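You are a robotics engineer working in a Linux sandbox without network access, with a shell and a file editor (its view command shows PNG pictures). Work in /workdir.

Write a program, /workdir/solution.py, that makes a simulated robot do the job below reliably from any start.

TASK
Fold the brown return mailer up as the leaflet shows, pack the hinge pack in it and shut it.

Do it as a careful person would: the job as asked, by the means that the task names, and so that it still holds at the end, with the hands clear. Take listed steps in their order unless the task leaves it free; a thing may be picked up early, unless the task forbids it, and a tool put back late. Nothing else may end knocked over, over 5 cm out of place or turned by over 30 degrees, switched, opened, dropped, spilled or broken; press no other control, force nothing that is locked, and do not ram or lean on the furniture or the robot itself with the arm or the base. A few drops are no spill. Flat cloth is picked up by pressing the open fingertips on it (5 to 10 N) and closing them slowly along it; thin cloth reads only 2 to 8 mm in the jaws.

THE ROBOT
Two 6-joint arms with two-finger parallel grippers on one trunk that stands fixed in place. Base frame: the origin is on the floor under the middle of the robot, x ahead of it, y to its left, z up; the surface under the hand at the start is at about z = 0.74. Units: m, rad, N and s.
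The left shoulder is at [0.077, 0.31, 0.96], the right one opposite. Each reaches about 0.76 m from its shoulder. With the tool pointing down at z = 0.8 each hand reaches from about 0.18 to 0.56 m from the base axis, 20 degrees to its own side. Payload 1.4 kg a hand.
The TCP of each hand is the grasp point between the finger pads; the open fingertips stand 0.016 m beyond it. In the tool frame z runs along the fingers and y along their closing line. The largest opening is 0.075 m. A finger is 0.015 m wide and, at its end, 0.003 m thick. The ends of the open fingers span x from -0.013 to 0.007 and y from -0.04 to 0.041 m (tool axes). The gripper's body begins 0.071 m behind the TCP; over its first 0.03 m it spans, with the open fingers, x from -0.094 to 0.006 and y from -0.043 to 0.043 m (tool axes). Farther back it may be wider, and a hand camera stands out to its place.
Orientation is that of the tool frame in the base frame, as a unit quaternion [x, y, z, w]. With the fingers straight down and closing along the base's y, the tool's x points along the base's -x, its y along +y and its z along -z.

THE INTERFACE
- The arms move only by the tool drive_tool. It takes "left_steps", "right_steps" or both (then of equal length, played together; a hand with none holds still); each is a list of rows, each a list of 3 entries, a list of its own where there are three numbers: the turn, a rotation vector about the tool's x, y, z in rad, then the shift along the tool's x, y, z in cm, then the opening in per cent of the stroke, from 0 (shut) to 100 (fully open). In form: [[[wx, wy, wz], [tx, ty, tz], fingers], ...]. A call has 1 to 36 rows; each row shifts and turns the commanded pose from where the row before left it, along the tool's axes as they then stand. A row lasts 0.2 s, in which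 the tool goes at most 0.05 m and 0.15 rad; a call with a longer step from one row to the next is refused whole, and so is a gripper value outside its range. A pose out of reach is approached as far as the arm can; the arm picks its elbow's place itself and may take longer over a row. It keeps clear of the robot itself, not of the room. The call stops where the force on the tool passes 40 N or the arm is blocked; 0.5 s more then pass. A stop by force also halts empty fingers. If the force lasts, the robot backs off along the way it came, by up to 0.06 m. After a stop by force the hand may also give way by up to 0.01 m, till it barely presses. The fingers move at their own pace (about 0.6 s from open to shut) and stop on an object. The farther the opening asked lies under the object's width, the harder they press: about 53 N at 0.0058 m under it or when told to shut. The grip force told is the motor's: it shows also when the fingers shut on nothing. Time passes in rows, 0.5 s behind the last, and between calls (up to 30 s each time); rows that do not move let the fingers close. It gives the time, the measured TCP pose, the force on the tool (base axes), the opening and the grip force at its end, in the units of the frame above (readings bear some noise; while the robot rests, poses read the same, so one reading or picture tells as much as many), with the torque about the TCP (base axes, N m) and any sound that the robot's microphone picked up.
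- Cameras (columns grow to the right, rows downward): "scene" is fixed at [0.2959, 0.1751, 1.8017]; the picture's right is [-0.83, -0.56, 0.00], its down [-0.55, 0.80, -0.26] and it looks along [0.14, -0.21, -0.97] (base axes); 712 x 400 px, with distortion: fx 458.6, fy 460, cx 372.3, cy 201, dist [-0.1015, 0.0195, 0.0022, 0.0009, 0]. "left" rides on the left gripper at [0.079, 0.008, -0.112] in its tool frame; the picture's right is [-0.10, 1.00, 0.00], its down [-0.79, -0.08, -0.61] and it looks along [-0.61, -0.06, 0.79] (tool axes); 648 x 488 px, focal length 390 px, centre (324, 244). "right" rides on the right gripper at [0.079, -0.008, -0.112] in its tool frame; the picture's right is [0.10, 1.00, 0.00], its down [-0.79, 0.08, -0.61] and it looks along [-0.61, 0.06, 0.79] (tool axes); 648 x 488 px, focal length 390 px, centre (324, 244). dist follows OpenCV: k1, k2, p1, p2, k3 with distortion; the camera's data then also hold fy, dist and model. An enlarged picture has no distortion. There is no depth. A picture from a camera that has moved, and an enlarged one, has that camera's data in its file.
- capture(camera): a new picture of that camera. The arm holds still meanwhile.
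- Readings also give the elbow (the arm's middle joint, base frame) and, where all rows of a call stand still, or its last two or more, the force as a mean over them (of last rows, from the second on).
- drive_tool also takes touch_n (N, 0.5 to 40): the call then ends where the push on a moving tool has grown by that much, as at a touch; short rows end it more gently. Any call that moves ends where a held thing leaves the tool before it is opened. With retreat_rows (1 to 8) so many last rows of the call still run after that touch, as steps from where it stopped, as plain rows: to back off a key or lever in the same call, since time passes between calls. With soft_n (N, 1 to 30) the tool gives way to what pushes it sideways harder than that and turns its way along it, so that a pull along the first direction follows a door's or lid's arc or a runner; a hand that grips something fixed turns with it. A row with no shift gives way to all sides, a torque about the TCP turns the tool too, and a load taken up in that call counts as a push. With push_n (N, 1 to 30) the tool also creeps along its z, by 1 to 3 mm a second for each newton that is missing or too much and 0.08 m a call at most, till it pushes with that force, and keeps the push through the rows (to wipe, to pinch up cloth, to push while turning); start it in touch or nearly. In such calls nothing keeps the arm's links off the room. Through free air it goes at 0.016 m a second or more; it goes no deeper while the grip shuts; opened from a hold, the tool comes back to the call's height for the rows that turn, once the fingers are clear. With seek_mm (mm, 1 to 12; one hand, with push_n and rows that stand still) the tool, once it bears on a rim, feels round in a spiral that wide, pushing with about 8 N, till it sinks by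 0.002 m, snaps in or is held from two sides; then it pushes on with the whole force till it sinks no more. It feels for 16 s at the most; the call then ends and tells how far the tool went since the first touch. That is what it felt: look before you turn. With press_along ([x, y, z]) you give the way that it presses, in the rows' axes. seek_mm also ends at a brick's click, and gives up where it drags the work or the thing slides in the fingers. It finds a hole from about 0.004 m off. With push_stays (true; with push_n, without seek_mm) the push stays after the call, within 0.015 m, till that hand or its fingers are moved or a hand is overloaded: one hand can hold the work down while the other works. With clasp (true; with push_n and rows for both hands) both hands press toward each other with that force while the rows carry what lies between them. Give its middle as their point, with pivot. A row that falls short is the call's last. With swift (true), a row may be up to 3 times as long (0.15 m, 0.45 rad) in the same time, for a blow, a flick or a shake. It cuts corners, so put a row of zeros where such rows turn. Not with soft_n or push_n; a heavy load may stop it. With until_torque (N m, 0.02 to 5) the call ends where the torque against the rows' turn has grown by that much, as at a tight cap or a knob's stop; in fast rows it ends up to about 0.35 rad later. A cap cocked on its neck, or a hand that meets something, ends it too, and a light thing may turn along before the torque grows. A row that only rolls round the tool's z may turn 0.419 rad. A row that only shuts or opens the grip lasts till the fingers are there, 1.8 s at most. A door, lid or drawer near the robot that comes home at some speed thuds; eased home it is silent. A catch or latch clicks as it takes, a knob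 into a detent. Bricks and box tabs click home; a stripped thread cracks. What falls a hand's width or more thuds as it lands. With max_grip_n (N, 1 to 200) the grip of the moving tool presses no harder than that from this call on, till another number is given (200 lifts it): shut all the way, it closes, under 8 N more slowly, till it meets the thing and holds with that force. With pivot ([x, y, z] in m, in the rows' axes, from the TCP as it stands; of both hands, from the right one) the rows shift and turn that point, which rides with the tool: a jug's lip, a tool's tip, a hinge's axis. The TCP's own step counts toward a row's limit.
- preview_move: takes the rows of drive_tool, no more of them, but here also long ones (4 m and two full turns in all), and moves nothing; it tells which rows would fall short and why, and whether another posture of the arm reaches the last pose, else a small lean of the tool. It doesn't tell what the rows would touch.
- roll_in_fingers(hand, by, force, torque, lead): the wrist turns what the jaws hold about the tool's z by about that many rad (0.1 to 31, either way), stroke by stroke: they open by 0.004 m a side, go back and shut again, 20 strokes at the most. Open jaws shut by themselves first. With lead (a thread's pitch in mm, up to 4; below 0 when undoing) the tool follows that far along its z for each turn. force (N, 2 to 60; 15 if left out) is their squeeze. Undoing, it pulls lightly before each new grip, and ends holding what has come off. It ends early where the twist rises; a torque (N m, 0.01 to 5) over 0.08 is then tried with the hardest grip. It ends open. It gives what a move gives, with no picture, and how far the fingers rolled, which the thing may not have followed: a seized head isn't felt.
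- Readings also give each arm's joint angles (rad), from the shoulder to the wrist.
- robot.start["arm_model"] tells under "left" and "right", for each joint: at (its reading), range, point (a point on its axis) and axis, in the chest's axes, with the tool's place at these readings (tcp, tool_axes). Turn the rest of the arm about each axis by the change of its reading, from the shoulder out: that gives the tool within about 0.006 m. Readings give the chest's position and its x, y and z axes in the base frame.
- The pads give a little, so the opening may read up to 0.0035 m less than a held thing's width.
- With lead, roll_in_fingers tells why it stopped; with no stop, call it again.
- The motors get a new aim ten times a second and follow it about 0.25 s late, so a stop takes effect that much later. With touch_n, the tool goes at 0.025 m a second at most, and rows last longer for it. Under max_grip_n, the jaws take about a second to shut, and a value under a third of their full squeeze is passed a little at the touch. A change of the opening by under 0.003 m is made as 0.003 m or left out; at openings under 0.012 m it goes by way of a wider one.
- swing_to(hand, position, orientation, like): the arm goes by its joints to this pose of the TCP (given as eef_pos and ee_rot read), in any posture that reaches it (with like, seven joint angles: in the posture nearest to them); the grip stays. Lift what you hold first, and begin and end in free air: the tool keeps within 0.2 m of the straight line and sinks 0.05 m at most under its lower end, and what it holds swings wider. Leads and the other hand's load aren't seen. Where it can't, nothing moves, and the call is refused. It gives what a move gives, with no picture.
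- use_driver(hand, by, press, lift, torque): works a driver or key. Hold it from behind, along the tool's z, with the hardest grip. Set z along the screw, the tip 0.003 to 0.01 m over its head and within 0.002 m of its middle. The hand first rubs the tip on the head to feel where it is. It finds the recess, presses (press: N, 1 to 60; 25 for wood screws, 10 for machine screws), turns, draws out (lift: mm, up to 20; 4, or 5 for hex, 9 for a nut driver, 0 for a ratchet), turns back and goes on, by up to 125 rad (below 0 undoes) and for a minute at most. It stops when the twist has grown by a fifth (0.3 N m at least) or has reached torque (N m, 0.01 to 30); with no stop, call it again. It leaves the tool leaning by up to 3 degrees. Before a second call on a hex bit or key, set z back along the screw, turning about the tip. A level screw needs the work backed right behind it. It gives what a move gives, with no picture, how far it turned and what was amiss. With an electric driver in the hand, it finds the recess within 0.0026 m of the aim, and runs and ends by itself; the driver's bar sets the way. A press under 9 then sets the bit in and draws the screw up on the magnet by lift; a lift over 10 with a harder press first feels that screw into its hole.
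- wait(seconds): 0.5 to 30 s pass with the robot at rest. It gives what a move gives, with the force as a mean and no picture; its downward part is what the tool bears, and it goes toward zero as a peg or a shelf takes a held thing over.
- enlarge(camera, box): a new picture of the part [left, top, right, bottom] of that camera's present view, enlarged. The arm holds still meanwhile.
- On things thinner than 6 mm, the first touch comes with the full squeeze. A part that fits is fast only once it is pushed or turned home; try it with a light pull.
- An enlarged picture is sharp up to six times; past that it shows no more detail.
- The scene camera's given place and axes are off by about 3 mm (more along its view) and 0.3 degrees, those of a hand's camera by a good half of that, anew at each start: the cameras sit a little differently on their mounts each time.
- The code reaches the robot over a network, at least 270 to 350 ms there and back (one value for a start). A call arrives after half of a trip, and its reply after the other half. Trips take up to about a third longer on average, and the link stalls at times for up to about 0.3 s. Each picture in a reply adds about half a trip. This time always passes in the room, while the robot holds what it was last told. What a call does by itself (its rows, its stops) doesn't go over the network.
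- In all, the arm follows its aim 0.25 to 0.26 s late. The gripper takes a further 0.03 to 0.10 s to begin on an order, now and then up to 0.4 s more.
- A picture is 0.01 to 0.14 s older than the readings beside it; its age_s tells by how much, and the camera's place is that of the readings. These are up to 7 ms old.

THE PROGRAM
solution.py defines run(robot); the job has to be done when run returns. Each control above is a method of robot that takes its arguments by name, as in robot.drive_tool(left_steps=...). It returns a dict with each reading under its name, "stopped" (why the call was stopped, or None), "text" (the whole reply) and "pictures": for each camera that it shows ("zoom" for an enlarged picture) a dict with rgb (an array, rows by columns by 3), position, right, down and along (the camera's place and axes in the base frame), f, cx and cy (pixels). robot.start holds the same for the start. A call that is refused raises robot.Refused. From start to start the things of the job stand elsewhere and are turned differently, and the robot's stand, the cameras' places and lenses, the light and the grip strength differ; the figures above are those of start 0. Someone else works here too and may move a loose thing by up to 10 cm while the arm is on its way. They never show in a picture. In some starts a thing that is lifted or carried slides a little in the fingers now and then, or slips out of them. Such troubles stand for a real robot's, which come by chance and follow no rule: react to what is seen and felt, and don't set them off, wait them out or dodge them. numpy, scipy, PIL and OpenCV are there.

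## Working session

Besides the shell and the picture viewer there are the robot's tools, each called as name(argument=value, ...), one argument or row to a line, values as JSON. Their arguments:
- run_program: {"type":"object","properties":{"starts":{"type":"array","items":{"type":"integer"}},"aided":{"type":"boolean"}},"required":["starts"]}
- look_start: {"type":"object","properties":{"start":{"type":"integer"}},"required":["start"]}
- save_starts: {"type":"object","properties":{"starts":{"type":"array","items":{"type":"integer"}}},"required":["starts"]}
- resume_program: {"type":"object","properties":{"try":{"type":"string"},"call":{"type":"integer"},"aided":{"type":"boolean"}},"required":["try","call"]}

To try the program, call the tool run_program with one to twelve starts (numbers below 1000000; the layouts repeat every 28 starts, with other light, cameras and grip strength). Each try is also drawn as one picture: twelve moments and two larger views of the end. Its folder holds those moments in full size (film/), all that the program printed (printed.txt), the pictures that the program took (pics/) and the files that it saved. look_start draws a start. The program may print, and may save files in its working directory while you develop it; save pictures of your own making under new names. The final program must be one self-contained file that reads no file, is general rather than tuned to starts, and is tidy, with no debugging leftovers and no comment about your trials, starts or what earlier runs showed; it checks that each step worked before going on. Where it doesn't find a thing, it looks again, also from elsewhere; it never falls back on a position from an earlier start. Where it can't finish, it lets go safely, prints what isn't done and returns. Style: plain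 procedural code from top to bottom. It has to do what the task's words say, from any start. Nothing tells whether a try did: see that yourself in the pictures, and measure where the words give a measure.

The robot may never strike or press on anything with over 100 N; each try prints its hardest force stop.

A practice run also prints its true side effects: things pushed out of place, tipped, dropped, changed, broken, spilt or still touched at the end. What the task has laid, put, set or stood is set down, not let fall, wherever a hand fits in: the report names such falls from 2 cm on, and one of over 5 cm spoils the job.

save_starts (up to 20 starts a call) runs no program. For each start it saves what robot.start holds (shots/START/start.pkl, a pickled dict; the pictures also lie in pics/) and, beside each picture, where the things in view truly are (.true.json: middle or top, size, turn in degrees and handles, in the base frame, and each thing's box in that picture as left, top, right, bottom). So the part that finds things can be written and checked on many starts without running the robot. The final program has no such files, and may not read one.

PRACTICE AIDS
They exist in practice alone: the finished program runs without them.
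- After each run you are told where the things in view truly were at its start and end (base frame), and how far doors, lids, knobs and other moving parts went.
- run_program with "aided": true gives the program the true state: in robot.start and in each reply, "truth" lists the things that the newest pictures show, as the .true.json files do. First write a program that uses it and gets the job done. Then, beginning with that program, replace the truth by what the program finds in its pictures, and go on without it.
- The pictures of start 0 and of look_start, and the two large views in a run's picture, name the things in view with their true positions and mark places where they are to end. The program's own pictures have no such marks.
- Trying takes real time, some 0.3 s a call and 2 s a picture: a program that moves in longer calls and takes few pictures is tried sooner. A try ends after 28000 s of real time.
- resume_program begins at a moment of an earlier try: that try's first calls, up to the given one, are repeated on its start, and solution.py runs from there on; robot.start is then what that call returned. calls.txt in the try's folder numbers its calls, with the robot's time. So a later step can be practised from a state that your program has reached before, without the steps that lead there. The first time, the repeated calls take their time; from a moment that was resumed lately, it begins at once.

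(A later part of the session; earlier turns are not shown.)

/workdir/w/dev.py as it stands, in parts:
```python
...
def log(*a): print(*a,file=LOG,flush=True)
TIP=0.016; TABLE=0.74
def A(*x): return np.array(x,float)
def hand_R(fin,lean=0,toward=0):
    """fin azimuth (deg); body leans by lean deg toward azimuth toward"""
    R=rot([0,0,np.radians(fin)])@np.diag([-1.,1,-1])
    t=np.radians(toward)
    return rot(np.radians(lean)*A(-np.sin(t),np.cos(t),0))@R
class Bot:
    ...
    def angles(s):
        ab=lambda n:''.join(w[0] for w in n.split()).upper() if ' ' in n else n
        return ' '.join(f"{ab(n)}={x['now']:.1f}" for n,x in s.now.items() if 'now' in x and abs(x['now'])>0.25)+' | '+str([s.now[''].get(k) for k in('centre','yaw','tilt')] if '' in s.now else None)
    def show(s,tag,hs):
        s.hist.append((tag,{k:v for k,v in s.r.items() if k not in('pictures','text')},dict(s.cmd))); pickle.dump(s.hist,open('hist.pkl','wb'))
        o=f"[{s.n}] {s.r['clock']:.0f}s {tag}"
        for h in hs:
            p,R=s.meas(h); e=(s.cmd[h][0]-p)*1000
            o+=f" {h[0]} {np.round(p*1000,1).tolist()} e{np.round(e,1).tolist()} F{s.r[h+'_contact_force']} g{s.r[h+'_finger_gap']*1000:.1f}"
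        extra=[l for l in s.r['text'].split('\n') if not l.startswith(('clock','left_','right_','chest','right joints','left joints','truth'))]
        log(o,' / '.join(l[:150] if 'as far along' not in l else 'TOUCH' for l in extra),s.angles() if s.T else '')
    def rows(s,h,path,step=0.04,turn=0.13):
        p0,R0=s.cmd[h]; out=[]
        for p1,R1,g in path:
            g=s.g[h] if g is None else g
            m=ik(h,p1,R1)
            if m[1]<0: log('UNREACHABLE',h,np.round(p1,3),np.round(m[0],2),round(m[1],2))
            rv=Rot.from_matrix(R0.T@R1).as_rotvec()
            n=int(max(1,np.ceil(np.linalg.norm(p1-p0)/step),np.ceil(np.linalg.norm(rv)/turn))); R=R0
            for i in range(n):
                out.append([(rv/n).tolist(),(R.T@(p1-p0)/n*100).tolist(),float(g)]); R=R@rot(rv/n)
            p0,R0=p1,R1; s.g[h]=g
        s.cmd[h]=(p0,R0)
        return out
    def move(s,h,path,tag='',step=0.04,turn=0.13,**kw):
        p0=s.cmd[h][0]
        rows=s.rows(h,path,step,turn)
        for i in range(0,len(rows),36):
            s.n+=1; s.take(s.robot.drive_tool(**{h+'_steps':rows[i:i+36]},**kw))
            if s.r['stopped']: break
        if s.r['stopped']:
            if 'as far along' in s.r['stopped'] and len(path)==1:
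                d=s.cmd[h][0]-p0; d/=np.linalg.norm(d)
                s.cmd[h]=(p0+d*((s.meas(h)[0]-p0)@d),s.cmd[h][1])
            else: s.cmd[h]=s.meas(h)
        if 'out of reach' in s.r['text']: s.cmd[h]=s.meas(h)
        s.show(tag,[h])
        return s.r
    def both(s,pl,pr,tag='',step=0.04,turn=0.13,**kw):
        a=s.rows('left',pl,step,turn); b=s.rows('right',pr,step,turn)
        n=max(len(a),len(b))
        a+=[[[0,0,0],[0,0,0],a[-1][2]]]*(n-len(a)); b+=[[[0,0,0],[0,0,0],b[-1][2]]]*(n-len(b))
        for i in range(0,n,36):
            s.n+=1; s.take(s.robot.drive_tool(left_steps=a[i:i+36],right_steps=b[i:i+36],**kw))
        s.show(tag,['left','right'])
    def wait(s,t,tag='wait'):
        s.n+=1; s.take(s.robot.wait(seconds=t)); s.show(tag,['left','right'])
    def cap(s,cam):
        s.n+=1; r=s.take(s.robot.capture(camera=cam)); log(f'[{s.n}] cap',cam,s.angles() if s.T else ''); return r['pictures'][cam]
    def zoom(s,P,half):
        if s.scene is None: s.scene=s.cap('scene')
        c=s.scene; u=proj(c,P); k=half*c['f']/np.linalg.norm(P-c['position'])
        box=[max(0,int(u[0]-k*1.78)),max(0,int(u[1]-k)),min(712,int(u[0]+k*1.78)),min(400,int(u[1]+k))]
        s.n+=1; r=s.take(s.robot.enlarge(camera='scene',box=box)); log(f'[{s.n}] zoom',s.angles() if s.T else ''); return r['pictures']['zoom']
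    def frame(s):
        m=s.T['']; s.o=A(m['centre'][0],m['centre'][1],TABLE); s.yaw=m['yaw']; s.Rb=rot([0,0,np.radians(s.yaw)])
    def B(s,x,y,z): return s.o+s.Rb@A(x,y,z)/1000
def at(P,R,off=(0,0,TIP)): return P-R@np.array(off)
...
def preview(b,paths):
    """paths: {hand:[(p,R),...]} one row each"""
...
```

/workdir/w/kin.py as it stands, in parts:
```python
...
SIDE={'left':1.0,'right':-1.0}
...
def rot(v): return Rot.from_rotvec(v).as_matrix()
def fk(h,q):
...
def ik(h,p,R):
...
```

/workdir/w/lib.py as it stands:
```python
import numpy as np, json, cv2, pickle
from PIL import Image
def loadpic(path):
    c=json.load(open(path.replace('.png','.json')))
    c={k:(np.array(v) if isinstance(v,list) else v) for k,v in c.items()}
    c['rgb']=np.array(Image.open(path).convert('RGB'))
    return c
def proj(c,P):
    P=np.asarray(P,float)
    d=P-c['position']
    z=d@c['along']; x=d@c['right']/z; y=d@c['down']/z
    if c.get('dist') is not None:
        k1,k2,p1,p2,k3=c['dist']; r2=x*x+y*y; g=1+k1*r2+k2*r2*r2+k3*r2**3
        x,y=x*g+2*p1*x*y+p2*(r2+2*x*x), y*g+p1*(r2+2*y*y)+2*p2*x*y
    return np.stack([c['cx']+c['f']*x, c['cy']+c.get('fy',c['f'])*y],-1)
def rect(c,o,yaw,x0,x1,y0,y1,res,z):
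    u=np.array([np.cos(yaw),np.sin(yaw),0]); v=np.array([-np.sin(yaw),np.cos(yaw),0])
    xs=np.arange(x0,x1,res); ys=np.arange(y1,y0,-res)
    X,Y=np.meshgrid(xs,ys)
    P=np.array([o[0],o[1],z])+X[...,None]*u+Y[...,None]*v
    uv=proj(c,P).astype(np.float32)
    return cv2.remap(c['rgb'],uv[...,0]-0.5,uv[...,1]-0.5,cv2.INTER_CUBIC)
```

```bash
cd /workdir; w/L 300 | sed -E 's/wait l .* r \[.*g0.0/wait/'
```

```text
[1] 3s above r [340.0, -150.6, 860.5] e[0.0, 0.6, -0.5] F[-0.6, -0.8, 1.9] g0.0   | [[0.491, -0.164, 0.741], -172.0, 0]
90 0 right hand would fall short: row 13, 14, 15, 16, 17, 18, 19, 20, 21, 22, 23 (row 13: the arm would meet the robot's body; short by 0.007 m and 0.0 rad; no clear posture reaches the last pose from here)
90 15 right hand would fall short: row 17, 18, 19, 20, 21, 22, 23 (row 17: the arm would meet the robot's body; short by 0.003 m and 0.0 rad; no clear posture reaches the last pose from here; it does with the tool turned by [0.0, 0.524, 0.0] rad about the base axes)
90 30 right hand would fall short: row 23 (row 23: the arm would meet the robot's body; short by 0.008 m and 0.0 rad; no clear posture reaches the last pose from here; it does with the tool turned by [0.0, 0.262, 0.0] rad about the base axes)
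90 45 every row is in reach
0 0 right hand would fall short: row 20, 21, 22, 23 (row 20: the arm would meet the robot's body; short by 0.006 m and 0.0 rad; no clear posture reaches the last pose from here; it does with the tool turned by [0.0, 0.524, 0.0] rad about the base axes)
45 30 every row is in reach
120 30 right hand would fall short: row 16, 17, 18, 19, 20, 21, 22, 23 (row 16: the arm would meet the robot's body; short by 0.006 m and 0.0 rad; no clear posture reaches the last pose from here; it does with the tool turned by [0.122, 0.506, -0.07] rad about the base axes)
[2] 8s over r [296.7, -167.1, 763.6] e[-0.8, 0.2, -1.6] F[-2.2, -0.6, 0.9] g0.0   | [[0.491, -0.164, 0.741], -172.0, 0]
[3] 12s near l [502.3, -35.7, 814.6] e[1.2, -1.5, -0.6] F[-9.4, 3.6, 1.9] g60.0   | [[0.491, -0.164, 0.741], -172.0, 0]
[4] 14s down l [503.2, -41.3, 779.3] e[1.0, -0.8, -1.3] F[-7.7, 3.8, 3.3] g60.0   | [[0.491, -0.164, 0.741], -172.0, 0]
[5] cap left  | [[0.491, -0.164, 0.741], -172.0, 0]
[6] 16s lever r [297.4, -166.2, 760.3] e[-1.5, -0.7, -20.3] F[-2.7, 0.3, 13.5] g0.0  RIW=-3.8 RWT=-3.5 ROW=-0.7 | [[0.49, -0.164, 0.745], -173.0, 1]
[7] cap left RIW=-3.8 RWT=-3.5 ROW=-0.7 | [[0.49, -0.164, 0.745], -173.0, 1]
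[8] cap scene RIW=-3.8 RWT=-3.5 ROW=-0.7 | [[0.49, -0.164, 0.745], -173.0, 1]
[9] 19s in l [508.6, -80.6, 781.9] e[1.1, -1.1, -1.9] F[-4.7, 1.9, 1.4] g60.0  RIW=-3.8 RWT=-3.5 ROW=-0.7 | [[0.49, -0.164, 0.745], -173.0, 1]
[10] cap left RIW=-3.8 RWT=-3.5 ROW=-0.7 | [[0.49, -0.164, 0.745], -173.0, 1]
[11] 22s unlever r [296.6, -167.4, 762.6] e[-0.7, 0.5, -0.6] F[-0.4, 1.5, -2.6] g0.0  RIW=-0.5 RWT=-0.4 ROW=0.3 LFE=0.4 | [[0.49, -0.164, 0.742], -172.0, 0]
[12] 24s away r [300.4, -299.5, 899.4] e[-0.4, -0.5, 0.6] F[4.3, 0.9, -0.5] g0.0  LFE=0.4 ROW=0.3 RIW=-0.4 RWT=-0.4 | [[0.49, -0.164, 0.742], -172.0, 0]
[13] cap left LFE=0.4 ROW=0.3 RIW=-0.4 RWT=-0.4 | [[0.49, -0.164, 0.742], -172.0, 0]
[14] 28s pinch l [508.4, -73.5, 770.2] e[-0.2, 2.4, -4.9] F[0.2, -0.1, 0.7] g0.0  LFE=0.4 ROW=0.3 RIW=-0.4 RWT=-0.4 | [[0.49, -0.164, 0.742], -172.0, 0]
[15] cap left LFE=0.4 ROW=0.3 RIW=-0.4 RWT=-0.4 | [[0.49, -0.164, 0.742], -172.0, 0]
[16] 31s carry l [396.4, 92.4, 766.2] e[0.8, 0.5, 1.1] F[4.2, -1.2, -4.2] g0.0  RIW=-0.4 RWT=-0.4 ROW=0.3 LFE=0.4 | [[0.49, -0.164, 0.742], -172.0, 0]
[17] 33s fold45 l [395.1, 87.1, 765.3] e[3.1, -1.1, 1.5] F[0.7, 0.7, -2.7] g0.0  RIW=-0.4 RWT=-0.4 ROW=0.3 LFE=0.4 | [[0.49, -0.164, 0.742], -172.0, 0]
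[-0.08, 0.0, -0.01]
[18] cap left RIW=-0.4 RWT=-0.4 ROW=0.3 LFE=0.4 | [[0.49, -0.164, 0.742], -172.0, 0]
[19] 36s open l [399.3, 84.4, 776.7] e[-0.9, 0.0, -1.2] F[0.3, -0.3, 0.5] g59.7  RIW=-0.4 RWT=-0.4 ROW=0.3 LFE=0.4 | [[0.49, -0.164, 0.742], -172.0, 0]
[20] cap left RIW=-0.4 RWT=-0.4 ROW=0.3 LFE=0.4 | [[0.49, -0.164, 0.742], -172.0, 0]
[21] 42s wait  RIW=-0.4 RWT=-0.4 ROW=0.3 LFE=0.4 | [[0.49, -0.164, 0.742], -172.0, 0]
UNREACHABLE left [0.396 0.099 0.742] [ 0.08  1.44  1.93 -1.79  0.22  1.56] -0.26
UNREACHABLE left [0.396 0.099 0.742] [ 0.08  1.44  1.93 -1.79  0.22  1.56] -0.26
UNREACHABLE left [0.396 0.099 0.742] [ 0.08  1.44  1.93 -1.79  0.22  1.56] -0.26
UNREACHABLE left [0.396 0.099 0.742] [ 0.08  1.44  1.93 -1.79  0.22  1.56] -0.26
UNREACHABLE left [0.396 0.099 0.742] [ 0.08  1.44  1.93 -1.79  0.22  1.56] -0.26
[22] 44s regrip l [402.2, 97.2, 776.4] e[0.0, 0.0, 0.0] F[-2.9, 4.0, 25.8] g0.0 left hand out of reach, approached as far as the arm can: row 5 (row 5: joint 4 at its end (1 is at the shoulder); short by 0.003 m and 0.052 rad) RIW=-0.4 RWT=-0.4 ROW=0.3 LFE=0.4 | [[0.49, -0.164, 0.742], -172.0, 0]
[23] 48s fold70 l [398.6, 81.3, 752.4] e[1.8, -10.8, 23.6] F[-3.7, 5.2, 6.7] g0.0  RIW=-0.4 RWT=-0.4 ROW=0.3 LFE=0.4 | [[0.49, -0.164, 0.742], -172.0, 0]
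[-0.03, -0.1, -0.09]
[24] cap left RIW=-0.4 RWT=-0.4 ROW=0.3 LFE=0.4 | [[0.49, -0.164, 0.742], -172.0, 0]
[25] 51s open l [403.3, 60.1, 766.8] e[-2.4, 7.0, 16.8] F[-0.5, 0.4, 6.6] g60.0  RIW=-0.4 RWT=-0.4 ROW=0.3 LFE=0.4 | [[0.49, -0.164, 0.742], -172.0, 0]
[26] cap left RIW=-0.4 RWT=-0.4 ROW=0.3 LFE=0.4 | [[0.49, -0.164, 0.742], -172.0, 0]
[27] 57s wait  RIW=-0.4 RWT=-0.4 ROW=0.3 LFE=0.4 | [[0.49, -0.164, 0.742], -172.0, 0]
UNREACHABLE left [0.396 0.099 0.742] [ 0.08  1.44  1.93 -1.79  0.22  1.56] -0.26
UNREACHABLE left [0.396 0.099 0.742] [ 0.08  1.44  1.93 -1.79  0.22  1.56] -0.26
UNREACHABLE left [0.396 0.099 0.742] [ 0.08  1.44  1.93 -1.79  0.22  1.56] -0.26
UNREACHABLE left [0.396 0.099 0.742] [ 0.08  1.44  1.93 -1.79  0.22  1.56] -0.26
UNREACHABLE left [0.396 0.099 0.742] [ 0.08  1.44  1.93 -1.79  0.22  1.56] -0.26
[28] 60s regrip l [393.1, 87.3, 776.4] e[0.0, 0.0, 0.0] F[1.4, -0.6, -2.4] g0.0 left hand out of reach, approached as far as the arm can: row 8 (row 8: joint 4 at its end (1 is at the shoulder); short by 0.003 m and 0.07 rad) / stops so far: 1, the hardest at 46 N / stopped in row 9 (left hand): the
[29] 64s fold90 l [405.2, 57.4, 776.7] e[-2.8, -1.2, 1.3] F[-3.5, 2.0, -0.2] g0.0 stops so far: 1, the hardest at 46 N RIW=-0.4 RWT=-0.4 ROW=0.3 LFE=0.4 | [[0.49, -0.164, 0.742], -172.0, 0]
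[-0.05, -0.01, -0.01]
[30] cap left RIW=-0.4 RWT=-0.4 ROW=0.3 LFE=0.4 | [[0.49, -0.164, 0.742], -172.0, 0]
[31] 67s open l [405.8, 52.7, 779.7] e[-2.8, -0.9, 4.5] F[2.5, -1.8, 0.1] g60.3 stops so far: 1, the hardest at 46 N RIW=-0.4 RWT=-0.4 ROW=0.3 LFE=0.4 | [[0.49, -0.164, 0.742], -172.0, 0]
[32] cap left RIW=-0.4 RWT=-0.4 ROW=0.3 LFE=0.4 | [[0.49, -0.164, 0.742], -172.0, 0]
[33] 73s wait stops so far: 1, the hardest at 46 N RIW=-0.4 RWT=-0.4 ROW=0.3 LFE=0.4 | [[0.49, -0.164, 0.742], -172.0, 0]
UNREACHABLE left [0.396 0.099 0.742] [ 0.08  1.44  1.93 -1.79  0.22  1.56] -0.26
UNREACHABLE left [0.396 0.099 0.742] [ 0.08  1.44  1.93 -1.79  0.22  1.56] -0.26
UNREACHABLE left [0.396 0.099 0.742] [ 0.08  1.44  1.93 -1.79  0.22  1.56] -0.26
UNREACHABLE left [0.396 0.099 0.742] [ 0.08  1.44  1.93 -1.79  0.22  1.56] -0.26
UNREACHABLE left [0.396 0.099 0.742] [ 0.08  1.44  1.93 -1.79  0.22  1.56] -0.26
[34] 76s regrip l [404.9, 94.6, 775.5] e[0.0, 0.0, 0.0] F[-1.0, 0.4, 25.5] g0.0 left hand out of reach, approached as far as the arm can: row 11 (row 11: joint 4 at its end (1 is at the shoulder); short by 0.002 m and 0.052 rad) / stops so far: 1, the hardest at 46 N RIW=-0.4 RWT=-0.4 ROW=0.3 LFE=0.
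[35] 82s fold110 l [407.0, 66.5, 760.2] e[-2.6, -24.5, 14.8] F[-4.1, 7.6, 6.0] g0.0 stops so far: 1, the hardest at 46 N RIW=-0.4 RWT=-0.4 ROW=0.3 LFE=0.4 | [[0.49, -0.164, 0.742], -172.0, 0]
[0.0, -0.06, -0.02]
[36] cap left RIW=-0.4 RWT=-0.4 ROW=0.3 LFE=0.4 | [[0.49, -0.164, 0.742], -172.0, 0]
[37] 84s open l [400.4, 89.1, 768.1] e[4.7, -51.9, 11.4] F[2.0, 5.9, 8.4] g58.8 stops so far: 1, the hardest at 46 N RIW=-0.4 RWT=-0.4 ROW=0.3 LFE=0.4 | [[0.49, -0.164, 0.742], -172.0, 0]
[38] cap left RIW=-0.4 RWT=-0.4 ROW=0.3 LFE=0.4 | [[0.49, -0.164, 0.742], -172.0, 0]
[39] 91s wait stops so far: 1, the hardest at 46 N RIW=-0.4 RWT=-0.4 ROW=0.3 LFE=0.4 | [[0.49, -0.164, 0.742], -172.0, 0]
UNREACHABLE left [0.396 0.099 0.742] [ 0.08  1.44  1.93 -1.79  0.22  1.56] -0.26
UNREACHABLE left [0.396 0.099 0.742] [ 0.08  1.44  1.93 -1.79  0.22  1.56] -0.26
UNREACHABLE left [0.396 0.099 0.742] [ 0.08  1.44  1.93 -1.79  0.22  1.56] -0.26
UNREACHABLE left [0.396 0.099 0.742] [ 0.08  1.44  1.93 -1.79  0.22  1.56] -0.26
UNREACHABLE left [0.396 0.099 0.742] [ 0.08  1.44  1.93 -1.79  0.22  1.56] -0.26
[40] 94s regrip l [395.7, 87.4, 775.8] e[0.0, 0.0, 0.0] F[-1.8, 1.7, 4.6] g0.0 left hand out of reach, approached as far as the arm can: row 14 (row 14: joint 4 at its end (1 is at the shoulder); short by 0.002 m and 0.07 rad) / stops so far: 2, the hardest at 49 N / stopped in row 15 (left hand): t
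UNREACHABLE left [0.405 0.038 0.773] [0.69 1.51 0.24 1.74 1.88 0.89] -0.21
UNREACHABLE left [0.406 0.034 0.77 ] [0.72 1.54 0.24 1.82 1.94 0.95] -0.3
UNREACHABLE left [0.406 0.03  0.767] [0.74 1.58 0.24 1.9  1.99 1.01] -0.52
[41] 100s fold130 l [414.2, 37.4, 771.9] e[0.0, 0.0, 0.0] F[4.1, -2.4, 1.1] g0.0 left hand out of reach, approached as far as the arm can: row 21 (row 21: joint 4 at its end (1 is at the shoulder); short by 0.003 m and 0.052 rad) / stops so far: 2, the hardest at 49 N RIW=-0.4 RWT=-0.4 LFE=0.4 ROW=0
[-0.03, 0.01, -0.03]
[42] cap left RIW=-0.4 RWT=-0.4 ROW=0.3 LFE=0.4 | [[0.49, -0.164, 0.742], -172.0, 0]
UNREACHABLE left [0.407 0.025 0.77 ] [0.71 1.52 0.24 1.76 1.89 0.91] -0.22
UNREACHABLE left [0.407 0.025 0.77 ] [0.71 1.52 0.24 1.76 1.89 0.91] -0.22
UNREACHABLE left [0.407 0.025 0.77 ] [0.71 1.52 0.24 1.76 1.89 0.91] -0.22
UNREACHABLE left [0.407 0.025 0.77 ] [0.71 1.52 0.24 1.76 1.89 0.91] -0.22
[43] 102s open l [409.5, 42.6, 772.3] e[0.0, 0.0, 0.0] F[-8.9, 9.0, 2.9] g59.4 left hand out of reach, approached as far as the arm can: row 1 (row 1: joint 4 at its end (1 is at the shoulder); short by 0.014 m and 0.122 rad) / stops so far: 2, the hardest at 49 N RIW=-0.4 RWT=-0.4 ROW=0.3 LFE=0.4 |
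[44] cap left RIW=-0.4 RWT=-0.4 ROW=0.3 LFE=0.4 | [[0.49, -0.164, 0.742], -172.0, 0]
[45] 108s wait stops so far: 2, the hardest at 49 N RIW=-0.4 RWT=-0.4 ROW=0.3 LFE=0.4 | [[0.49, -0.164, 0.742], -172.0, 0]
UNREACHABLE left [0.396 0.099 0.742] [ 0.08  1.44  1.93 -1.79  0.22  1.56] -0.26
UNREACHABLE left [0.396 0.099 0.742] [ 0.08  1.44  1.93 -1.79  0.22  1.56] -0.26
UNREACHABLE left [0.396 0.099 0.742] [ 0.08  1.44  1.93 -1.79  0.22  1.56] -0.26
UNREACHABLE left [0.396 0.099 0.742] [ 0.08  1.44  1.93 -1.79  0.22  1.56] -0.26
UNREACHABLE left [0.396 0.099 0.742] [ 0.08  1.44  1.93 -1.79  0.22  1.56] -0.26
[46] 112s regrip l [403.4, 92.0, 776.0] e[0.0, 0.0, 0.0] F[-1.7, 1.7, 23.7] g0.0 left hand out of reach, approached as far as the arm can: row 16 (row 16: joint 4 at its end (1 is at the shoulder); short by 0.002 m and 0.052 rad) / stops so far: 2, the hardest at 49 N RIW=-0.4 RWT=-0.4 ROW=0.3 LFE=0
UNREACHABLE left [0.396 0.099 0.755] [ 0.08  1.39  1.98 -1.79  0.22  1.56] -0.25
UNREACHABLE left [0.396 0.099 0.755] [ 0.08  1.39  1.98 -1.79  0.22  1.56] -0.25
UNREACHABLE left [0.396 0.099 0.755] [ 0.08  1.39  1.98 -1.79  0.22  1.56] -0.25
[47] 114s open l [403.0, 92.2, 787.7] e[0.0, 0.0, 0.0] F[-1.1, 1.6, 33.8] g57.3 left hand out of reach, approached as far as the arm can: row 1 (row 1: joint 4 at its end (1 is at the shoulder); short by 0.019 m and 0.07 rad) / stops so far: 2, the hardest at 49 N RIW=-0.4 RWT=-0.4 ROW=0.3 LFE=0.4 |
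[48] 144s wait stops so far: 2, the hardest at 49 N RIW=-0.4 RWT=-0.4 ROW=0.3 LFE=0.4 | [[0.49, -0.164, 0.742], -172.0, 0]
[49] 175s wait stops so far: 2, the hardest at 49 N RIW=-0.4 RWT=-0.4 ROW=0.3 LFE=0.4 | [[0.49, -0.164, 0.742], -172.0, 0]
[50] cap scene RIW=-0.4 RWT=-0.4 ROW=0.3 LFE=0.4 | [[0.49, -0.164, 0.742], -172.0, 0]
```

```bash
cd /workdir; python3 - <<'E'
s=open('w/dev.py').read()
s=s.replace("abs(x['now'])>0.25","abs(x['now'])>2.9")
s=s.replace("""' | '+str([s.now[''].get(k) for k in('centre','yaw','tilt')] if '' in s.now else None)""","""(' |%.0f %.0f %.0f y%.0f t%.0f'%(*(np.array(s.now['']['centre'])*1000),s.now['']['yaw'],s.now['']['tilt']) if '' in s.now else '')""")
s=s.replace("""o+=f" {h[0]} {np.round(p*1000,1).tolist()} e{np.round(e,1).tolist()} F{s.r[h+'_contact_force']} g{s.r[h+'_finger_gap']*1000:.1f}\"""","""o+=f" {h[0]} {I(p*1000)} e{I(e)} F{I(s.r[h+'_contact_force'])} g{s.r[h+'_finger_gap']*1000:.1f}\"""")
s=s.replace("TIP=0.016;","def I(v): return '('+' '.join('%.0f'%x for x in v)+')'\nclass Abort(Exception): pass\nTIP=0.016;")
s=s.replace("'truth'))]","'truth','stops so far'))]")
s=s.replace("l[:150] if","l[-110:] if")
s=s.replace("""; log(f'[{s.n}] cap',cam,s.angles() if s.T else ''); return""","; return")
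s=s.replace("""; log(f'[{s.n}] zoom',s.angles() if s.T else ''); return""","; return")
s=s.replace("s.show(tag,['left','right'])\n    def cap","s.show(tag,[])\n    def cap")
s=s.replace("if m[1]<0: log('UNREACHABLE',h,np.round(p1,3),np.round(m[0],2),round(m[1],2))","if m[1]<-0.03: log('UNREACHABLE',h,np.round(p1,3),np.round(m[0],2),round(m[1],2)); raise Abort()")
s=s.replace("        s.show(tag,[h])\n        return s.r","        if tag or s.r['stopped'] or 'out of reach' in s.r['text']: s.show(tag,[h])\n        return s.r")
open('w/dev.py','w').write(s)
E
cat > w/pushing.py <<'E'
import numpy as np, cv2
from kin import *
HALF=[(0,-96),(8,-99),(11,-107),(91,-107),(91,-105),(116,-103),(140.5,-88),(140.5,-60),(140.5,-55.8),(147.8,-55.8),(147.8,-51.5),(205.2,-48.6),
      (205.2,48.6),(147.8,51.5),(147.8,55.8),(140.5,55.8),(140.5,88),(116,103),(91,105),(91,108),(83,110.5),(96,114),(108,124),(119,139),(127,153.5),(127,191),(83,206),(83,213.8),(78,213.8),(78,239),(72,254),(56,260.6),(0,260.6)]
OUTLINE=np.array(HALF+[(-x,y) for x,y in HALF[-2:0:-1]])/1000
CENTROID=np.array([0,0.0535]); GYRATION=0.15
def turn2(a):
    c,s=np.cos(a),np.sin(a); return np.stack([np.stack([c,-s],-1),np.stack([s,c],-1)],-2)
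def strokes():
    spots=[((35,-107),(0,1)),((70,-107),(0,1)),((105,-104),(-0.08,1)),((140.5,-78),(-1,0)),((140.5,78),(-1,0)),((184,-50),(0,1)),((184,50),(0,-1)),
           ((207,0),(-1,0)),((207,-30),(-1,0)),((207,30),(-1,0)),((127,172),(-1,0)),((108,197),(-0.32,-0.95)),((115,133),(-0.8,0.6)),((78,232),(-1,0)),((40,260.6),(0,-1)),((0,260.6),(0,-1))]
    spots+=[((-p[0],p[1]),(-n[0],n[1])) for p,n in spots if p[0]]
    out=[]
    for p,n in spots:
        p=np.array(p)/1000; n=np.array(n,float); r=p-CENTROID
        for a in (-0.3,0,0.3):
            f=turn2(a)@n; w=(r[0]*f[1]-r[1]*f[0])/GYRATION**2+1e-6
            speed=np.linalg.norm(f+w*np.array([-r[1],r[0]]))
            for length in (0.012,0.02,0.03,0.045,0.06,0.08,0.1,0.125,0.15,0.18):
                t=np.linspace(0,length/speed,5); pole=CENTROID+np.array([-f[1],f[0]])/w
                shift=pole-turn2(w*t)@pole
                out.append((w*t,shift,shift+turn2(w*t)@p,p-n*0.02,n))
    return [np.array(x) for x in zip(*out)]
TURNS,SHIFTS,PATHS,ENTRIES,NORMALS=strokes()
SHOULDER={h:np.array([0.06,0.3*s]) for h,s in SIDE.items()}
def options(o,yaw,edge,pack):
    M=turn2(yaw); path=o+np.concatenate([ENTRIES[:,None],PATHS],1)@M.T
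    reach=np.array([np.linalg.norm(path-SHOULDER[h],axis=2).max(1) for h in SIDE])
    os_=o+SHIFTS@M.T; yaws=yaw+TURNS
    c=os_+turn2(yaws)@CENTROID
    ok=(reach.min(0)<0.6)&(path[:,:,0].min(1)>max(edge+0.025,0.235))&(c[:,:,0].min(1)>edge+0.13)&(c[:,:,0].max(1)<max(c[0,0,0]+0.01,edge+0.26))
    if pack is not None:
        local=((pack-os_)[...,None,:]@turn2(yaws))[...,0,:]
        gap=np.linalg.norm(local[:,:,None]-OUTLINE,axis=3).min(2)
        ok&=(gap.min(1)>min(0.08,gap[0,0]-0.002))&(np.linalg.norm(path-pack,axis=2).min(1)>0.11)
    return ok,os_[:,-1],yaws[:,-1],path,reach.argmin(0)
def miss(o,yaw,goals):
    best=np.inf
    for go,gy in goals:
        d=(o+turn2(yaw)@CENTROID)-(go+turn2(gy)@CENTROID); a=(yaw-gy+np.pi)%(2*np.pi)-np.pi
        best=np.minimum(best,np.sqrt(d[...,0]**2+(0.5*d[...,1])**2+(0.16*a)**2))
    return best
def plan(o,yaw,goals,edge,pack):
    ok,o1,y1,path,hand=options(o,yaw,edge,pack)
    first=np.where(ok,miss(o1,y1,goals),np.inf); best=None
    order=np.argsort(first); order=order[np.isfinite(first[order])]
    for i in np.r_[order[:25],order[25::12]]:
        ok2,o2,y2,_,_=options(o1[i],y1[i],edge,None)
        score=min(first[i],np.where(ok2,miss(o2,y2,goals),np.inf).min()+0.003)+0.25*first[i]
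        if best is None or score<best[0]: best=(score,i)
    i=best[1]
    return list(SIDE)[hand[i]],path[i],turn2(yaw)@NORMALS[i],o1[i],y1[i]
if __name__=='__main__':
    import json,glob,time
    XE=dict(zip(range(28),[.205,.25,.2,.205,.3,.25,.2,.3,.205,.25,.2,.2,.3,.25,.2,.2,.3,.2,.25,.2,.25,.2,.25,.2,.2,.3,.2,.25]))
    rng=np.random.default_rng(0)
    for s in range(28):
        t=json.load(open(glob.glob(f'/workdir/shots/{s}/**/*scene*.true.json',recursive=True)[0])); t=t if isinstance(t,list) else t['things']
        d={x['name']:x for x in t}; o=np.array(d['brown return mailer']['centre'][:2]); yaw=np.radians(d['brown return mailer']['yaw'])
        e=XE[s]; goals=[(np.array([e+0.155,-0.02]),np.pi)]; pack=np.array([0.6,d['hinge pack']['centre'][1]+0.13]); t0=time.time()
        for k in range(25):
            if miss(o,yaw,goals)<0.012: break
            h,path,n,o,yaw=plan(o,yaw,goals,e,pack); o=o+rng.normal(0,0.004,2); yaw+=rng.normal(0,0.02)
        print(s,k,np.round(o,3),round(np.degrees(yaw)),round(time.time()-t0,1),end=' | ')
E
cd w; python3 pushing.py
```

```text
0 3 [ 0.365 -0.031] -181 0.2 | 1 3 [ 0.4   -0.018] -177 0.2 | 2 6 [ 0.357 -0.005] 179 0.4 | 3 3 [ 0.368 -0.022] -179 0.2 | 4 4 [ 0.453 -0.016] -180 0.3 | 5 3 [ 0.406 -0.028] -179 0.2 | 6 5 [ 0.353 -0.015] 178 0.4 | 7 2 [ 0.445 -0.026] -177 0.1 | 8 3 [ 0.356 -0.007] -179 0.2 | 9 1 [ 0.406 -0.024] -179 0.1 | 10 2 [ 0.346 -0.031] -178 0.2 | Traceback (most recent call last):
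  File "/workdir/w/pushing.py", line 63, in <module>
    h,path,n,o,yaw=plan(o,yaw,goals,e,pack); o=o+rng.normal(0,0.004,2); yaw+=rng.normal(0,0.02)
                   ~~~~^^^^^^^^^^^^^^^^^^^^
  File "/workdir/w/pushing.py", line 51, in plan
    i=best[1]
      ~~~~^^^
TypeError: 'NoneType' object is not subscriptable
```

```bash
cd /workdir; cat > w/steps.py <<'E'
from dev import *
import pushing as PU
ez=A(0,0,1)
def azim(v): return np.degrees(np.arctan2(v[1],v[0]))
def push_blank(b,goals,XE,pack):
    last=None
    for k in range(14):
        b.frame(); o=b.o[:2]; yaw=np.radians(b.yaw); m=PU.miss(o,yaw,goals)
        if m<0.012: break
        h,path,n,o1,y1=PU.plan(o,yaw,goals,XE,pack)
        if last and last!=h: home(b,last)
        last=h; sh=PU.SHOULDER[h]; far=np.linalg.norm(path-sh,axis=1).max(); rad=azim(path[3]-sh)
        side=1 if np.cross(np.r_[path[3]-sh,0],np.r_[n,0])[2]<0 else -1
        R=hand_R(rad+90*side,np.clip((far-0.45)/0.15*28,0,28),rad+180) if far>0.46 else hand_R(rad+60*side)
        P=lambda p,z:(at(A(p[0],p[1],TABLE+z),R),R,0)
        p0=b.cmd[h][0].copy(); p0[2]=max(p0[2],0.80)
        d=path[-1]-path[-2]; d*=0.006/np.linalg.norm(d)
        b.move(h,[(p0,b.cmd[h][1],0),P(path[0],0.04),P(path[0],0.01)],step=0.03)
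        b.move(h,[P(path[0],-0.006)]+[P(p,-0.006) for p in path[1:-1]]+[P(path[-1]+d,-0.006),P(path[-1]+d,-0.006),P(path[-1]-d,0.01),P(path[-1]-d,0.04)],f'push->{I(o1*1000)} {np.degrees(y1):.0f}',step=0.015)
    if last: home(b,last)
def home(b,h):
    s=SIDE[h]; p0=b.cmd[h][0].copy(); p0[2]=max(p0[2],0.85); R=hand_R(0)
    b.move(h,[(p0,b.cmd[h][1],None),(A(0.30,0.33*s,0.93),R,None)])
def lever_catch(b,XE,X=30):
    b.frame(); ex,ey,_=b.Rb.T
    Rp=hand_R(60,35,0); P=b.B(190,10,3)
    b.move('right',[(at(A(0.27,P[1],0.82),Rp),Rp,0),(at(P+A(0.02,0,0.025),Rp),Rp,0),(at(P+ez*0.004,Rp),Rp,0)],'over',step=0.03)
    h='left'; R0=hand_R(b.yaw+180); s=np.sign(R0[:,1]@ey)
    Rl=lambda th: rot(ex*np.radians(th))@R0
    g=0.06; low=(0,-s*g/2,TIP); R=Rl(60)
    b.move(h,[(A(0.36,0.25,0.88),Rl(30),80),(at(b.B(X,-125,40),R,low),R,80)])
    b.move(h,[(at(b.B(X,-120,4),R,low),R,80)],'down',step=0.015); b.cap(h)
    b.move('right',[(at(P-ez*0.018,Rp),Rp,0)],'lever',step=0.004); b.cap(h); b.cap('scene')
    if b.T['']['tilt']<5: raise Abort()
    b.move(h,[(at(b.B(X,-80,6),R,low),R,80)],'in',step=0.015); b.cap(h)
    b.move('right',[(at(P+ez*0.004,Rp),Rp,0)],'unlever',step=0.004)
    b.move('right',[(at(P+A(0.02,0,0.025),Rp),Rp,0),(at(A(0.27,P[1],0.82),Rp),Rp,0)]); home(b,'right'); b.cap(h)
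    def pose(al,g=0.003,deep=27,dz=0,G=0):
        a=np.radians(al); R=Rl(90-al); r=53-deep
        return (at(b.B(X,-54-r*np.cos(a),r*np.sin(a)+dz),R,(0,-s*g/2,TIP)),R,G)
    b.move(h,[pose(30,g,G=g/0.00075,dz=3) for g in (0.05,0.04,0.03,0.02,0.01)]+[pose(30,dz=3)]*4,'pinch'); b.cap(h)
    if b.T['front wall']['now']<5 and b.T['']['tilt']<3: raise Abort()
    return pose
E
cat > solution.py <<'E'
import sys; sys.path.insert(0,'/workdir/w')
from steps import *
def run(robot):
  try:
    b=Bot(robot); XE=0.2; h='left'
    push_blank(b,[(A(XE+0.155,-0.02),np.pi)],XE,A(*b.T['hinge pack']['centre'][:2]))
    pose=lever_catch(b,XE)
    b.o=A(0.38,0.06,0.74)
    b.move(h,[pose(30,dz=5)],'carry',step=0.02)
    for top in (45,70,90,110,130):
        b.move(h,[pose(a,dz=-4) for a in np.linspace(max(30,top-20),top,4)],f'fold{top}',turn=0.1); log(b.r[h+'_moment']); b.cap(h)
        b.move(h,[pose(max(30,top-20),0.035,G=0.065/0.00075)]*4,'open'); b.cap(h); b.wait(5)
        rest=max(30,b.T['front wall']['now']); b.frame()
        b.move(h,[pose(rest)]*5,'regrip')
    b.move(h,[pose(rest,0.03,G=80)]*3,'open'); b.wait(30); b.wait(30); b.cap('scene')
  except Abort: log('abort')
E
```

```text
(no output)
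```

run_program(
  starts=[24],
  aided=true,
)

```text
start 24: the program ran to its end; ended at 31 s after 12 calls; force stops 0; side effects: mailer right inner is still touched; picture: runs/019_start24/film.png
truly, at the start (base frame, m): brown return mailer middle [0.449, -0.07, 0.741], turned 175.0 degrees; hinge pack middle [0.574, 0.25, 0.753], turned -89.0 degrees; brown return mailer inside top [0.448, -0.074, 0.743], turned 175.0 degrees; brown return mailer right back ear middle [0.328, -0.138, 0.741], turned to 0.0 degrees (shut 90.0, open 0.0); brown return mailer right lid wing middle [0.333, -0.221, 0.741], turned to 0.0 degrees (shut 90.0, open 0.0); brown return mailer right wall top middle [0.3, -0.056, 0.741], turned to 0.0 degrees (shut 90.0, open 0.0); brown return mailer right outer wall middle [0.329, -0.059, 0.741], turned to -0.0 degrees (shut 90.0, open 0.0); brown return mailer right inner wall middle [0.27, -0.053, 0.741], turned to 0.0 degrees (shut 90.0, open 0.0); brown return mailer back wall middle [0.441, -0.151, 0.741], turned to -0.0 degrees (shut 90.0, open 0.0); brown return mailer lid middle [0.434, -0.229, 0.741], turned to -0.0 degrees (shut 90.0, open 0.0); brown return mailer right front ear middle [0.343, 0.019, 0.741], turned to -0.0 degrees (shut 90.0, open 0.0); brown return mailer tuck flap middle [0.427, -0.304, 0.741], turned to -0.0 degrees (shut 90.0, open 0.0); brown return mailer front wall middle [0.456, 0.01, 0.741], turned to 0.0 degrees (shut 90.0, open 0.0); brown return mailer left lid wing middle [0.534, -0.24, 0.741], turned to 0.0 degrees (shut 90.0, open 0.0); brown return mailer left back ear middle [0.554, -0.16, 0.741], turned to 0.0 degrees (shut 90.0, open 0.0); brown return mailer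 left outer wall middle [0.568, -0.082, 0.741], turned to -0.0 degrees (shut 90.0, open 0.0)
truly, at the end (base frame, m): brown return mailer middle [0.347, -0.02, 0.746], turned -180.0 degrees; hinge pack middle [0.574, 0.25, 0.753], turned -89.0 degrees; brown return mailer inside top [0.347, -0.024, 0.747], turned -180.0 degrees; brown return mailer right inner wall middle [0.17, -0.02, 0.729], turned to -8.4 degrees (shut 90.0, open 0.0); brown return mailer right wall top middle [0.197, -0.02, 0.74], turned to -10.3 degrees (shut 90.0, open 0.0); brown return mailer front wall middle [0.346, 0.06, 0.746], turned to -0.0 degrees (shut 90.0, open 0.0); brown return mailer right outer wall middle [0.227, -0.02, 0.744], turned to -6.2 degrees (shut 90.0, open 0.0); brown return mailer right back ear middle [0.233, -0.099, 0.747], turned to 0.0 degrees (shut 90.0, open 0.0); brown return mailer right front ear middle [0.233, 0.059, 0.747], turned to 0.0 degrees (shut 90.0, open 0.0); brown return mailer left front ear middle [0.46, 0.059, 0.745], turned to 0.0 degrees (shut 90.0, open 0.0); brown return mailer back wall middle [0.347, -0.101, 0.746], turned to -0.1 degrees (shut 90.0, open 0.0); brown return mailer left outer wall middle [0.467, -0.02, 0.745], turned to 0.1 degrees (shut 90.0, open 0.0); brown return mailer left wall top middle [0.496, -0.02, 0.745], turned to 0.0 degrees (shut 90.0, open 0.0); brown return mailer lid middle [0.347, -0.179, 0.746], turned to 0.0 degrees (shut 90.0, open 0.0); brown return mailer left inner wall middle [0.526, -0.02, 0.745], turned to 0.0 degrees (shut 90.0, open 0.0); brown return mailer left back ear middle [0.46, -0.099, 0.745], turned to 0.0 degrees (shut 90.0, open 0.0)
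truly, parts that move: brown return mailer right back ear turns from 90 (shut) to 0 (open) degrees: 0 at the start, 0 to 0 on the way, 0 at the end; brown return mailer right lid wing turns from 90 (shut) to 0 (open) degrees: 0 at the start, 0 to 0 on the way, 0 at the end; brown return mailer right wall top turns from 90 (shut) to 0 (open) degrees: 0 at the start, -10.3 to 0 on the way, -10.3 at the end; brown return mailer right outer wall turns from 90 (shut) to 0 (open) degrees: -0 at the start, -6.2 to -0 on the way, -6.2 at the end; brown return mailer right inner wall turns from 90 (shut) to 0 (open) degrees: 0 at the start, -8.4 to 0 on the way, -8.4 at the end; brown return mailer back wall turns from 90 (shut) to 0 (open) degrees: -0 at the start, -0.1 to -0 on the way, -0.1 at the end; brown return mailer lid turns from 90 (shut) to 0 (open) degrees: -0 at the start, -0 to -0 on the way, 0 at the end; brown return mailer right front ear turns from 90 (shut) to 0 (open) degrees: -0 at the start, -0 to -0 on the way, 0 at the end
```

```bash
cd /workdir; w/L
```

```text
[2] 9s push->(353 -36) 180 r (491 -120 792) e(1 0 3) F(-5 -1 -0) g0.0   |354 -46 742 y178 t0
[4] 16s push->(352 -19) 181 r (391 -286 792) e(2 1 4) F(1 0 -2) g0.0   |350 -20 741 y-180 t0
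[6] 23s over r (172 -28 763) e(-3 -3 -3) F(4 4 -0) g0.0  RWT=-3.0 |347 -20 742 y-180 t0
[7] 26s  l (330 130 828) e(0 0 0) F(0 -0 0) g59.9 ached as far as the arm can: row 12 (row 12: the arm would meet the other arm; short by 0.031 m and 0.087 rad) RWT=-3.3 |347 -20 742 y-180 t0
[8] 28s down l (319 100 776) e(1 -1 2) F(1 1 4) g59.9  RWT=-3.3 |347 -20 742 y-180 t0
[10] 30s lever r (169 -32 750) e(0 0 0) F(1 0 4) g0.0 pproached as far as the arm can: row 6 (row 6: the arm would meet the other arm; short by 0.004 m and 0.0 rad) RIW=-8.4 RWT=-10.3 ROW=-6.2 |347 -20 746 y-180 t0
abort
```

```bash
cd /workdir; cat > solution.py <<'E'
import sys,re; sys.path.insert(0,'/workdir/w')
from steps import *
def run(robot):
    b=Bot(robot); rng=np.random.default_rng(1); out=[]
    b.both([(A(0.33,0.27,0.9),hand_R(-30),0)],[(A(0.33,-0.27,0.9),hand_R(30),0)])
    n=0
    while n<900:
        P={}
        for h,s in SIDE.items():
            R=hand_R(-45*s+rng.uniform(-110,110),rng.uniform(0,70)*(rng.random()<0.8),rng.uniform(0,360) if rng.random()<0.4 else s*rng.uniform(45,180))
            P[h]=(A(rng.uniform(0.33,0.42),0,rng.uniform(0.76,0.87)),R)
        ys=np.linspace(0.135,0.135-0.0045*33,34)
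        path={h:[(P[h][0]+A(0,s*0.2,0),P[h][1])]+[(P[h][0]+A(0,s*y,0),P[h][1]) for y in ys] for h,s in SIDE.items()}
        if min(ik(h,*path[h][i])[1] for h in SIDE for i in (0,10,20,34))<0.02: continue
        n+=1; t=preview(b,path); out.append((path,t))
        if n%50==0: pickle.dump(out,open('prev.pkl','wb'))
        if n<4: log(t[:600])
E
```

```text
(no output)
```

run_program(
  starts=[24],
)

```text
start 24: the program ran to its end; ended at 295 s after 901 calls; force stops 0; side effects: none; picture: runs/020_start24/film.png
truly, at the start (base frame, m): brown return mailer middle [0.449, -0.07, 0.741], turned 175.0 degrees; hinge pack middle [0.574, 0.25, 0.753], turned -89.0 degrees; brown return mailer inside top [0.448, -0.074, 0.743], turned 175.0 degrees; brown return mailer right back ear middle [0.328, -0.138, 0.741], turned to 0.0 degrees (shut 90.0, open 0.0); brown return mailer right lid wing middle [0.333, -0.221, 0.741], turned to 0.0 degrees (shut 90.0, open 0.0); brown return mailer right wall top middle [0.3, -0.056, 0.741], turned to 0.0 degrees (shut 90.0, open 0.0); brown return mailer right outer wall middle [0.329, -0.059, 0.741], turned to -0.0 degrees (shut 90.0, open 0.0); brown return mailer right inner wall middle [0.27, -0.053, 0.741], turned to 0.0 degrees (shut 90.0, open 0.0); brown return mailer back wall middle [0.441, -0.151, 0.741], turned to -0.0 degrees (shut 90.0, open 0.0); brown return mailer lid middle [0.434, -0.229, 0.741], turned to -0.0 degrees (shut 90.0, open 0.0); brown return mailer right front ear middle [0.343, 0.019, 0.741], turned to -0.0 degrees (shut 90.0, open 0.0); brown return mailer tuck flap middle [0.427, -0.304, 0.741], turned to -0.0 degrees (shut 90.0, open 0.0); brown return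 mailer front wall middle [0.456, 0.01, 0.741], turned to 0.0 degrees (shut 90.0, open 0.0); brown return mailer left lid wing middle [0.534, -0.24, 0.741], turned to 0.0 degrees (shut 90.0, open 0.0); brown return mailer left back ear middle [0.554, -0.16, 0.741], turned to 0.0 degrees (shut 90.0, open 0.0); brown return mailer left outer wall middle [0.568, -0.082, 0.741], turned to -0.0 degrees (shut 90.0, open 0.0)
truly, at the end (base frame, m): brown return mailer middle [0.449, -0.07, 0.741], turned 175.0 degrees; hinge pack middle [0.574, 0.25, 0.753], turned -89.0 degrees; brown return mailer inside top [0.448, -0.074, 0.743], turned 175.0 degrees; brown return mailer right lid wing middle [0.333, -0.221, 0.741], turned to 0.0 degrees (shut 90.0, open 0.0); brown return mailer tuck flap middle [0.427, -0.304, 0.741], turned to -0.0 degrees (shut 90.0, open 0.0); brown return mailer lid middle [0.434, -0.229, 0.741], turned to -0.0 degrees (shut 90.0, open 0.0); brown return mailer right back ear middle [0.328, -0.138, 0.741], turned to 0.0 degrees (shut 90.0, open 0.0); brown return mailer back wall middle [0.441, -0.151, 0.741], turned to -0.0 degrees (shut 90.0, open 0.0); brown return mailer left lid wing middle [0.534, -0.24, 0.741], turned to 0.0 degrees (shut 90.0, open 0.0); brown return mailer right outer wall middle [0.329, -0.059, 0.741], turned to -0.0 degrees (shut 90.0, open 0.0); brown return mailer right wall top middle [0.3, -0.056, 0.741], turned to 0.0 degrees (shut 90.0, open 0.0); brown return mailer right inner wall middle [0.27, -0.053, 0.741], turned to 0.0 degrees (shut 90.0, open 0.0); brown return mailer right front ear middle [0.343, 0.019, 0.741], turned to -0.0 degrees (shut 90.0, open 0.0); brown return mailer left back ear middle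 [0.554, -0.16, 0.741], turned to 0.0 degrees (shut 90.0, open 0.0); brown return mailer front wall middle [0.456, 0.01, 0.741], turned to 0.0 degrees (shut 90.0, open 0.0); brown return mailer left outer wall middle [0.568, -0.082, 0.741], turned to -0.0 degrees (shut 90.0, open 0.0)
truly, parts that move: brown return mailer right back ear turns from 90 (shut) to 0 (open) degrees: 0 at the start, 0 to 0 on the way, 0 at the end; brown return mailer right lid wing turns from 90 (shut) to 0 (open) degrees: 0 at the start, 0 to 0 on the way, 0 at the end; brown return mailer right wall top turns from 90 (shut) to 0 (open) degrees: 0 at the start, 0 to 0 on the way, 0 at the end; brown return mailer right outer wall turns from 90 (shut) to 0 (open) degrees: -0 at the start, -0 to -0 on the way, -0 at the end; brown return mailer right inner wall turns from 90 (shut) to 0 (open) degrees: 0 at the start, 0 to 0 on the way, 0 at the end; brown return mailer back wall turns from 90 (shut) to 0 (open) degrees: -0 at the start, -0 to -0 on the way, -0 at the end; brown return mailer lid turns from 90 (shut) to 0 (open) degrees: -0 at the start, -0 to -0 on the way, -0 at the end; brown return mailer right front ear turns from 90 (shut) to 0 (open) degrees: -0 at the start, -0 to -0 on the way, -0 at the end
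```

```bash
cd /workdir; w/L 700
```

```text
[1] 2s  l (330 270 902) e(-0 0 -1) F(-4 1 -1) g0.0 r (332 -270 902) e(-2 -1 -2) F(1 1 1) g0.0  
every row is in reach
left hand would fall short: row 24 (row 24: the arm would meet the other arm; short by 0.004 m and 0.0 rad; another posture of the arm reaches the last pose)
left hand would fall short: row 29 (row 29: the arm would meet the other arm; short by 0.004 m and 0.0 rad; another posture of the arm reaches the last pose)
```

```bash
cd /workdir/w; cat > fitc.py <<'E'
import pickle,re,numpy as np
from kin import *
from scipy.optimize import least_squares
D=pickle.load(open('/workdir/runs/020_start24/prev.pkl','rb'))
S=[];free=[]
for path,t in D:
    ms=re.findall(r'(left|right) hand would fall short: row ([\d, ]+) \(row (\d+): ([^;]+);',t)
    if not ms: free.append({h:path[h][-1] for h in SIDE}); continue
    if any('other arm' not in m[3] for m in ms): continue
    k=min(int(m[2]) for m in ms)
    if k<3: continue
    S.append({h:((path[h][k-1][0]+path[h][k-2][0])/2,path[h][k-1][1]) for h in SIDE})
print(len(S),len(free))
def feats(S):
    F={}
    for h in SIDE:
        P=np.array([s[h][0] for s in S]); R=np.array([s[h][1] for s in S]); L=np.array([fk(h,ik(h,*s[h])[0])[2] for s in S]); F[h]=(P,R,L)
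    return F
F=feats(S)
def segd(a0,a1,b0,b1):
    u=a1-a0;v=b1-b0;w=a0-b0; a=(u*u).sum(-1)+1e-12;b=(u*v).sum(-1);c=(v*v).sum(-1)+1e-12;d=(u*w).sum(-1);e=(v*w).sum(-1)
    s=np.clip((b*e-c*d)/(a*c-b*b+1e-14),0,1); t=np.clip((b*s+e)/c,0,1); s=np.clip((b*t-d)/a,0,1)
    return np.linalg.norm(w+s[:,None]*u-t[:,None]*v,axis=1)
def caps(F,h,x):
    P,R,L=F[h]; out=[(L[:,1],L[:,2],x[0]),(L[:,2],L[:,3],x[1])]
    for c in x[2:].reshape(-1,5):
        out.append((P+R@np.array([c[0],0,c[1]]),P+R@np.array([c[2],0,c[3]]),c[4]))
    return out
def dist(x,F=F,arg=False):
    d=np.array([segd(a[0],a[1],b[0],b[1])-a[2]-b[2] for a in caps(F,'left',x) for b in caps(F,'right',x)])
    return d.argmin(0) if arg else d.min(0)
if __name__=='__main__':
  for init in ([[-.044,-.167,-.044,-.08,.05]],[[-.044,-.167,-.044,-.08,.05],[-.03,-.06,0,0,.03]],[[-.044,-.167,-.044,-.08,.05],[-.03,-.06,0,0,.03],[0.02,-.11,.079,-.112,.03]]):
    x=np.r_[0.04,0.04,np.ravel(init)]
    r=least_squares(dist,x,loss='soft_l1',f_scale=0.004)
    print(np.round(r.x[:2],3),np.round(r.x[2:].reshape(-1,5),3),np.round(np.percentile(r.fun,[2,10,50,90,98])*1000,1),np.bincount(dist(r.x,arg=True)))
E
python3 fitc.py
```

```text
211 685
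[ 0.069 -0.342] [[-0.059 -0.167 -0.028 -0.127  0.059]] [-28.3 -16.1   0.   18.1  40.1] [ 27   0  34   0   0   0  29   0 121]
[0.058 0.051] [[-0.045 -0.194 -0.046 -0.164  0.069]
 [-0.066 -0.033  0.351  0.01   0.005]] [-34.5 -11.5  -0.   14.3  29.2] [  5   0  12   0   0   0   0   0  10   0 138  14   0   0  11  21]
[0.06  0.067] [[-0.043 -0.157 -0.052 -0.163  0.063]
 [-0.064 -0.026  0.007  0.067  0.006]
 [-0.04   0.009  0.176 -0.18  -0.032]] [-30.3 -11.8   0.1  11.2  22.7] [ 0  6  4  0  1  6 36 34  1  2  2 44 31  8  4  0  2  2 20  0  1  2  5]
```

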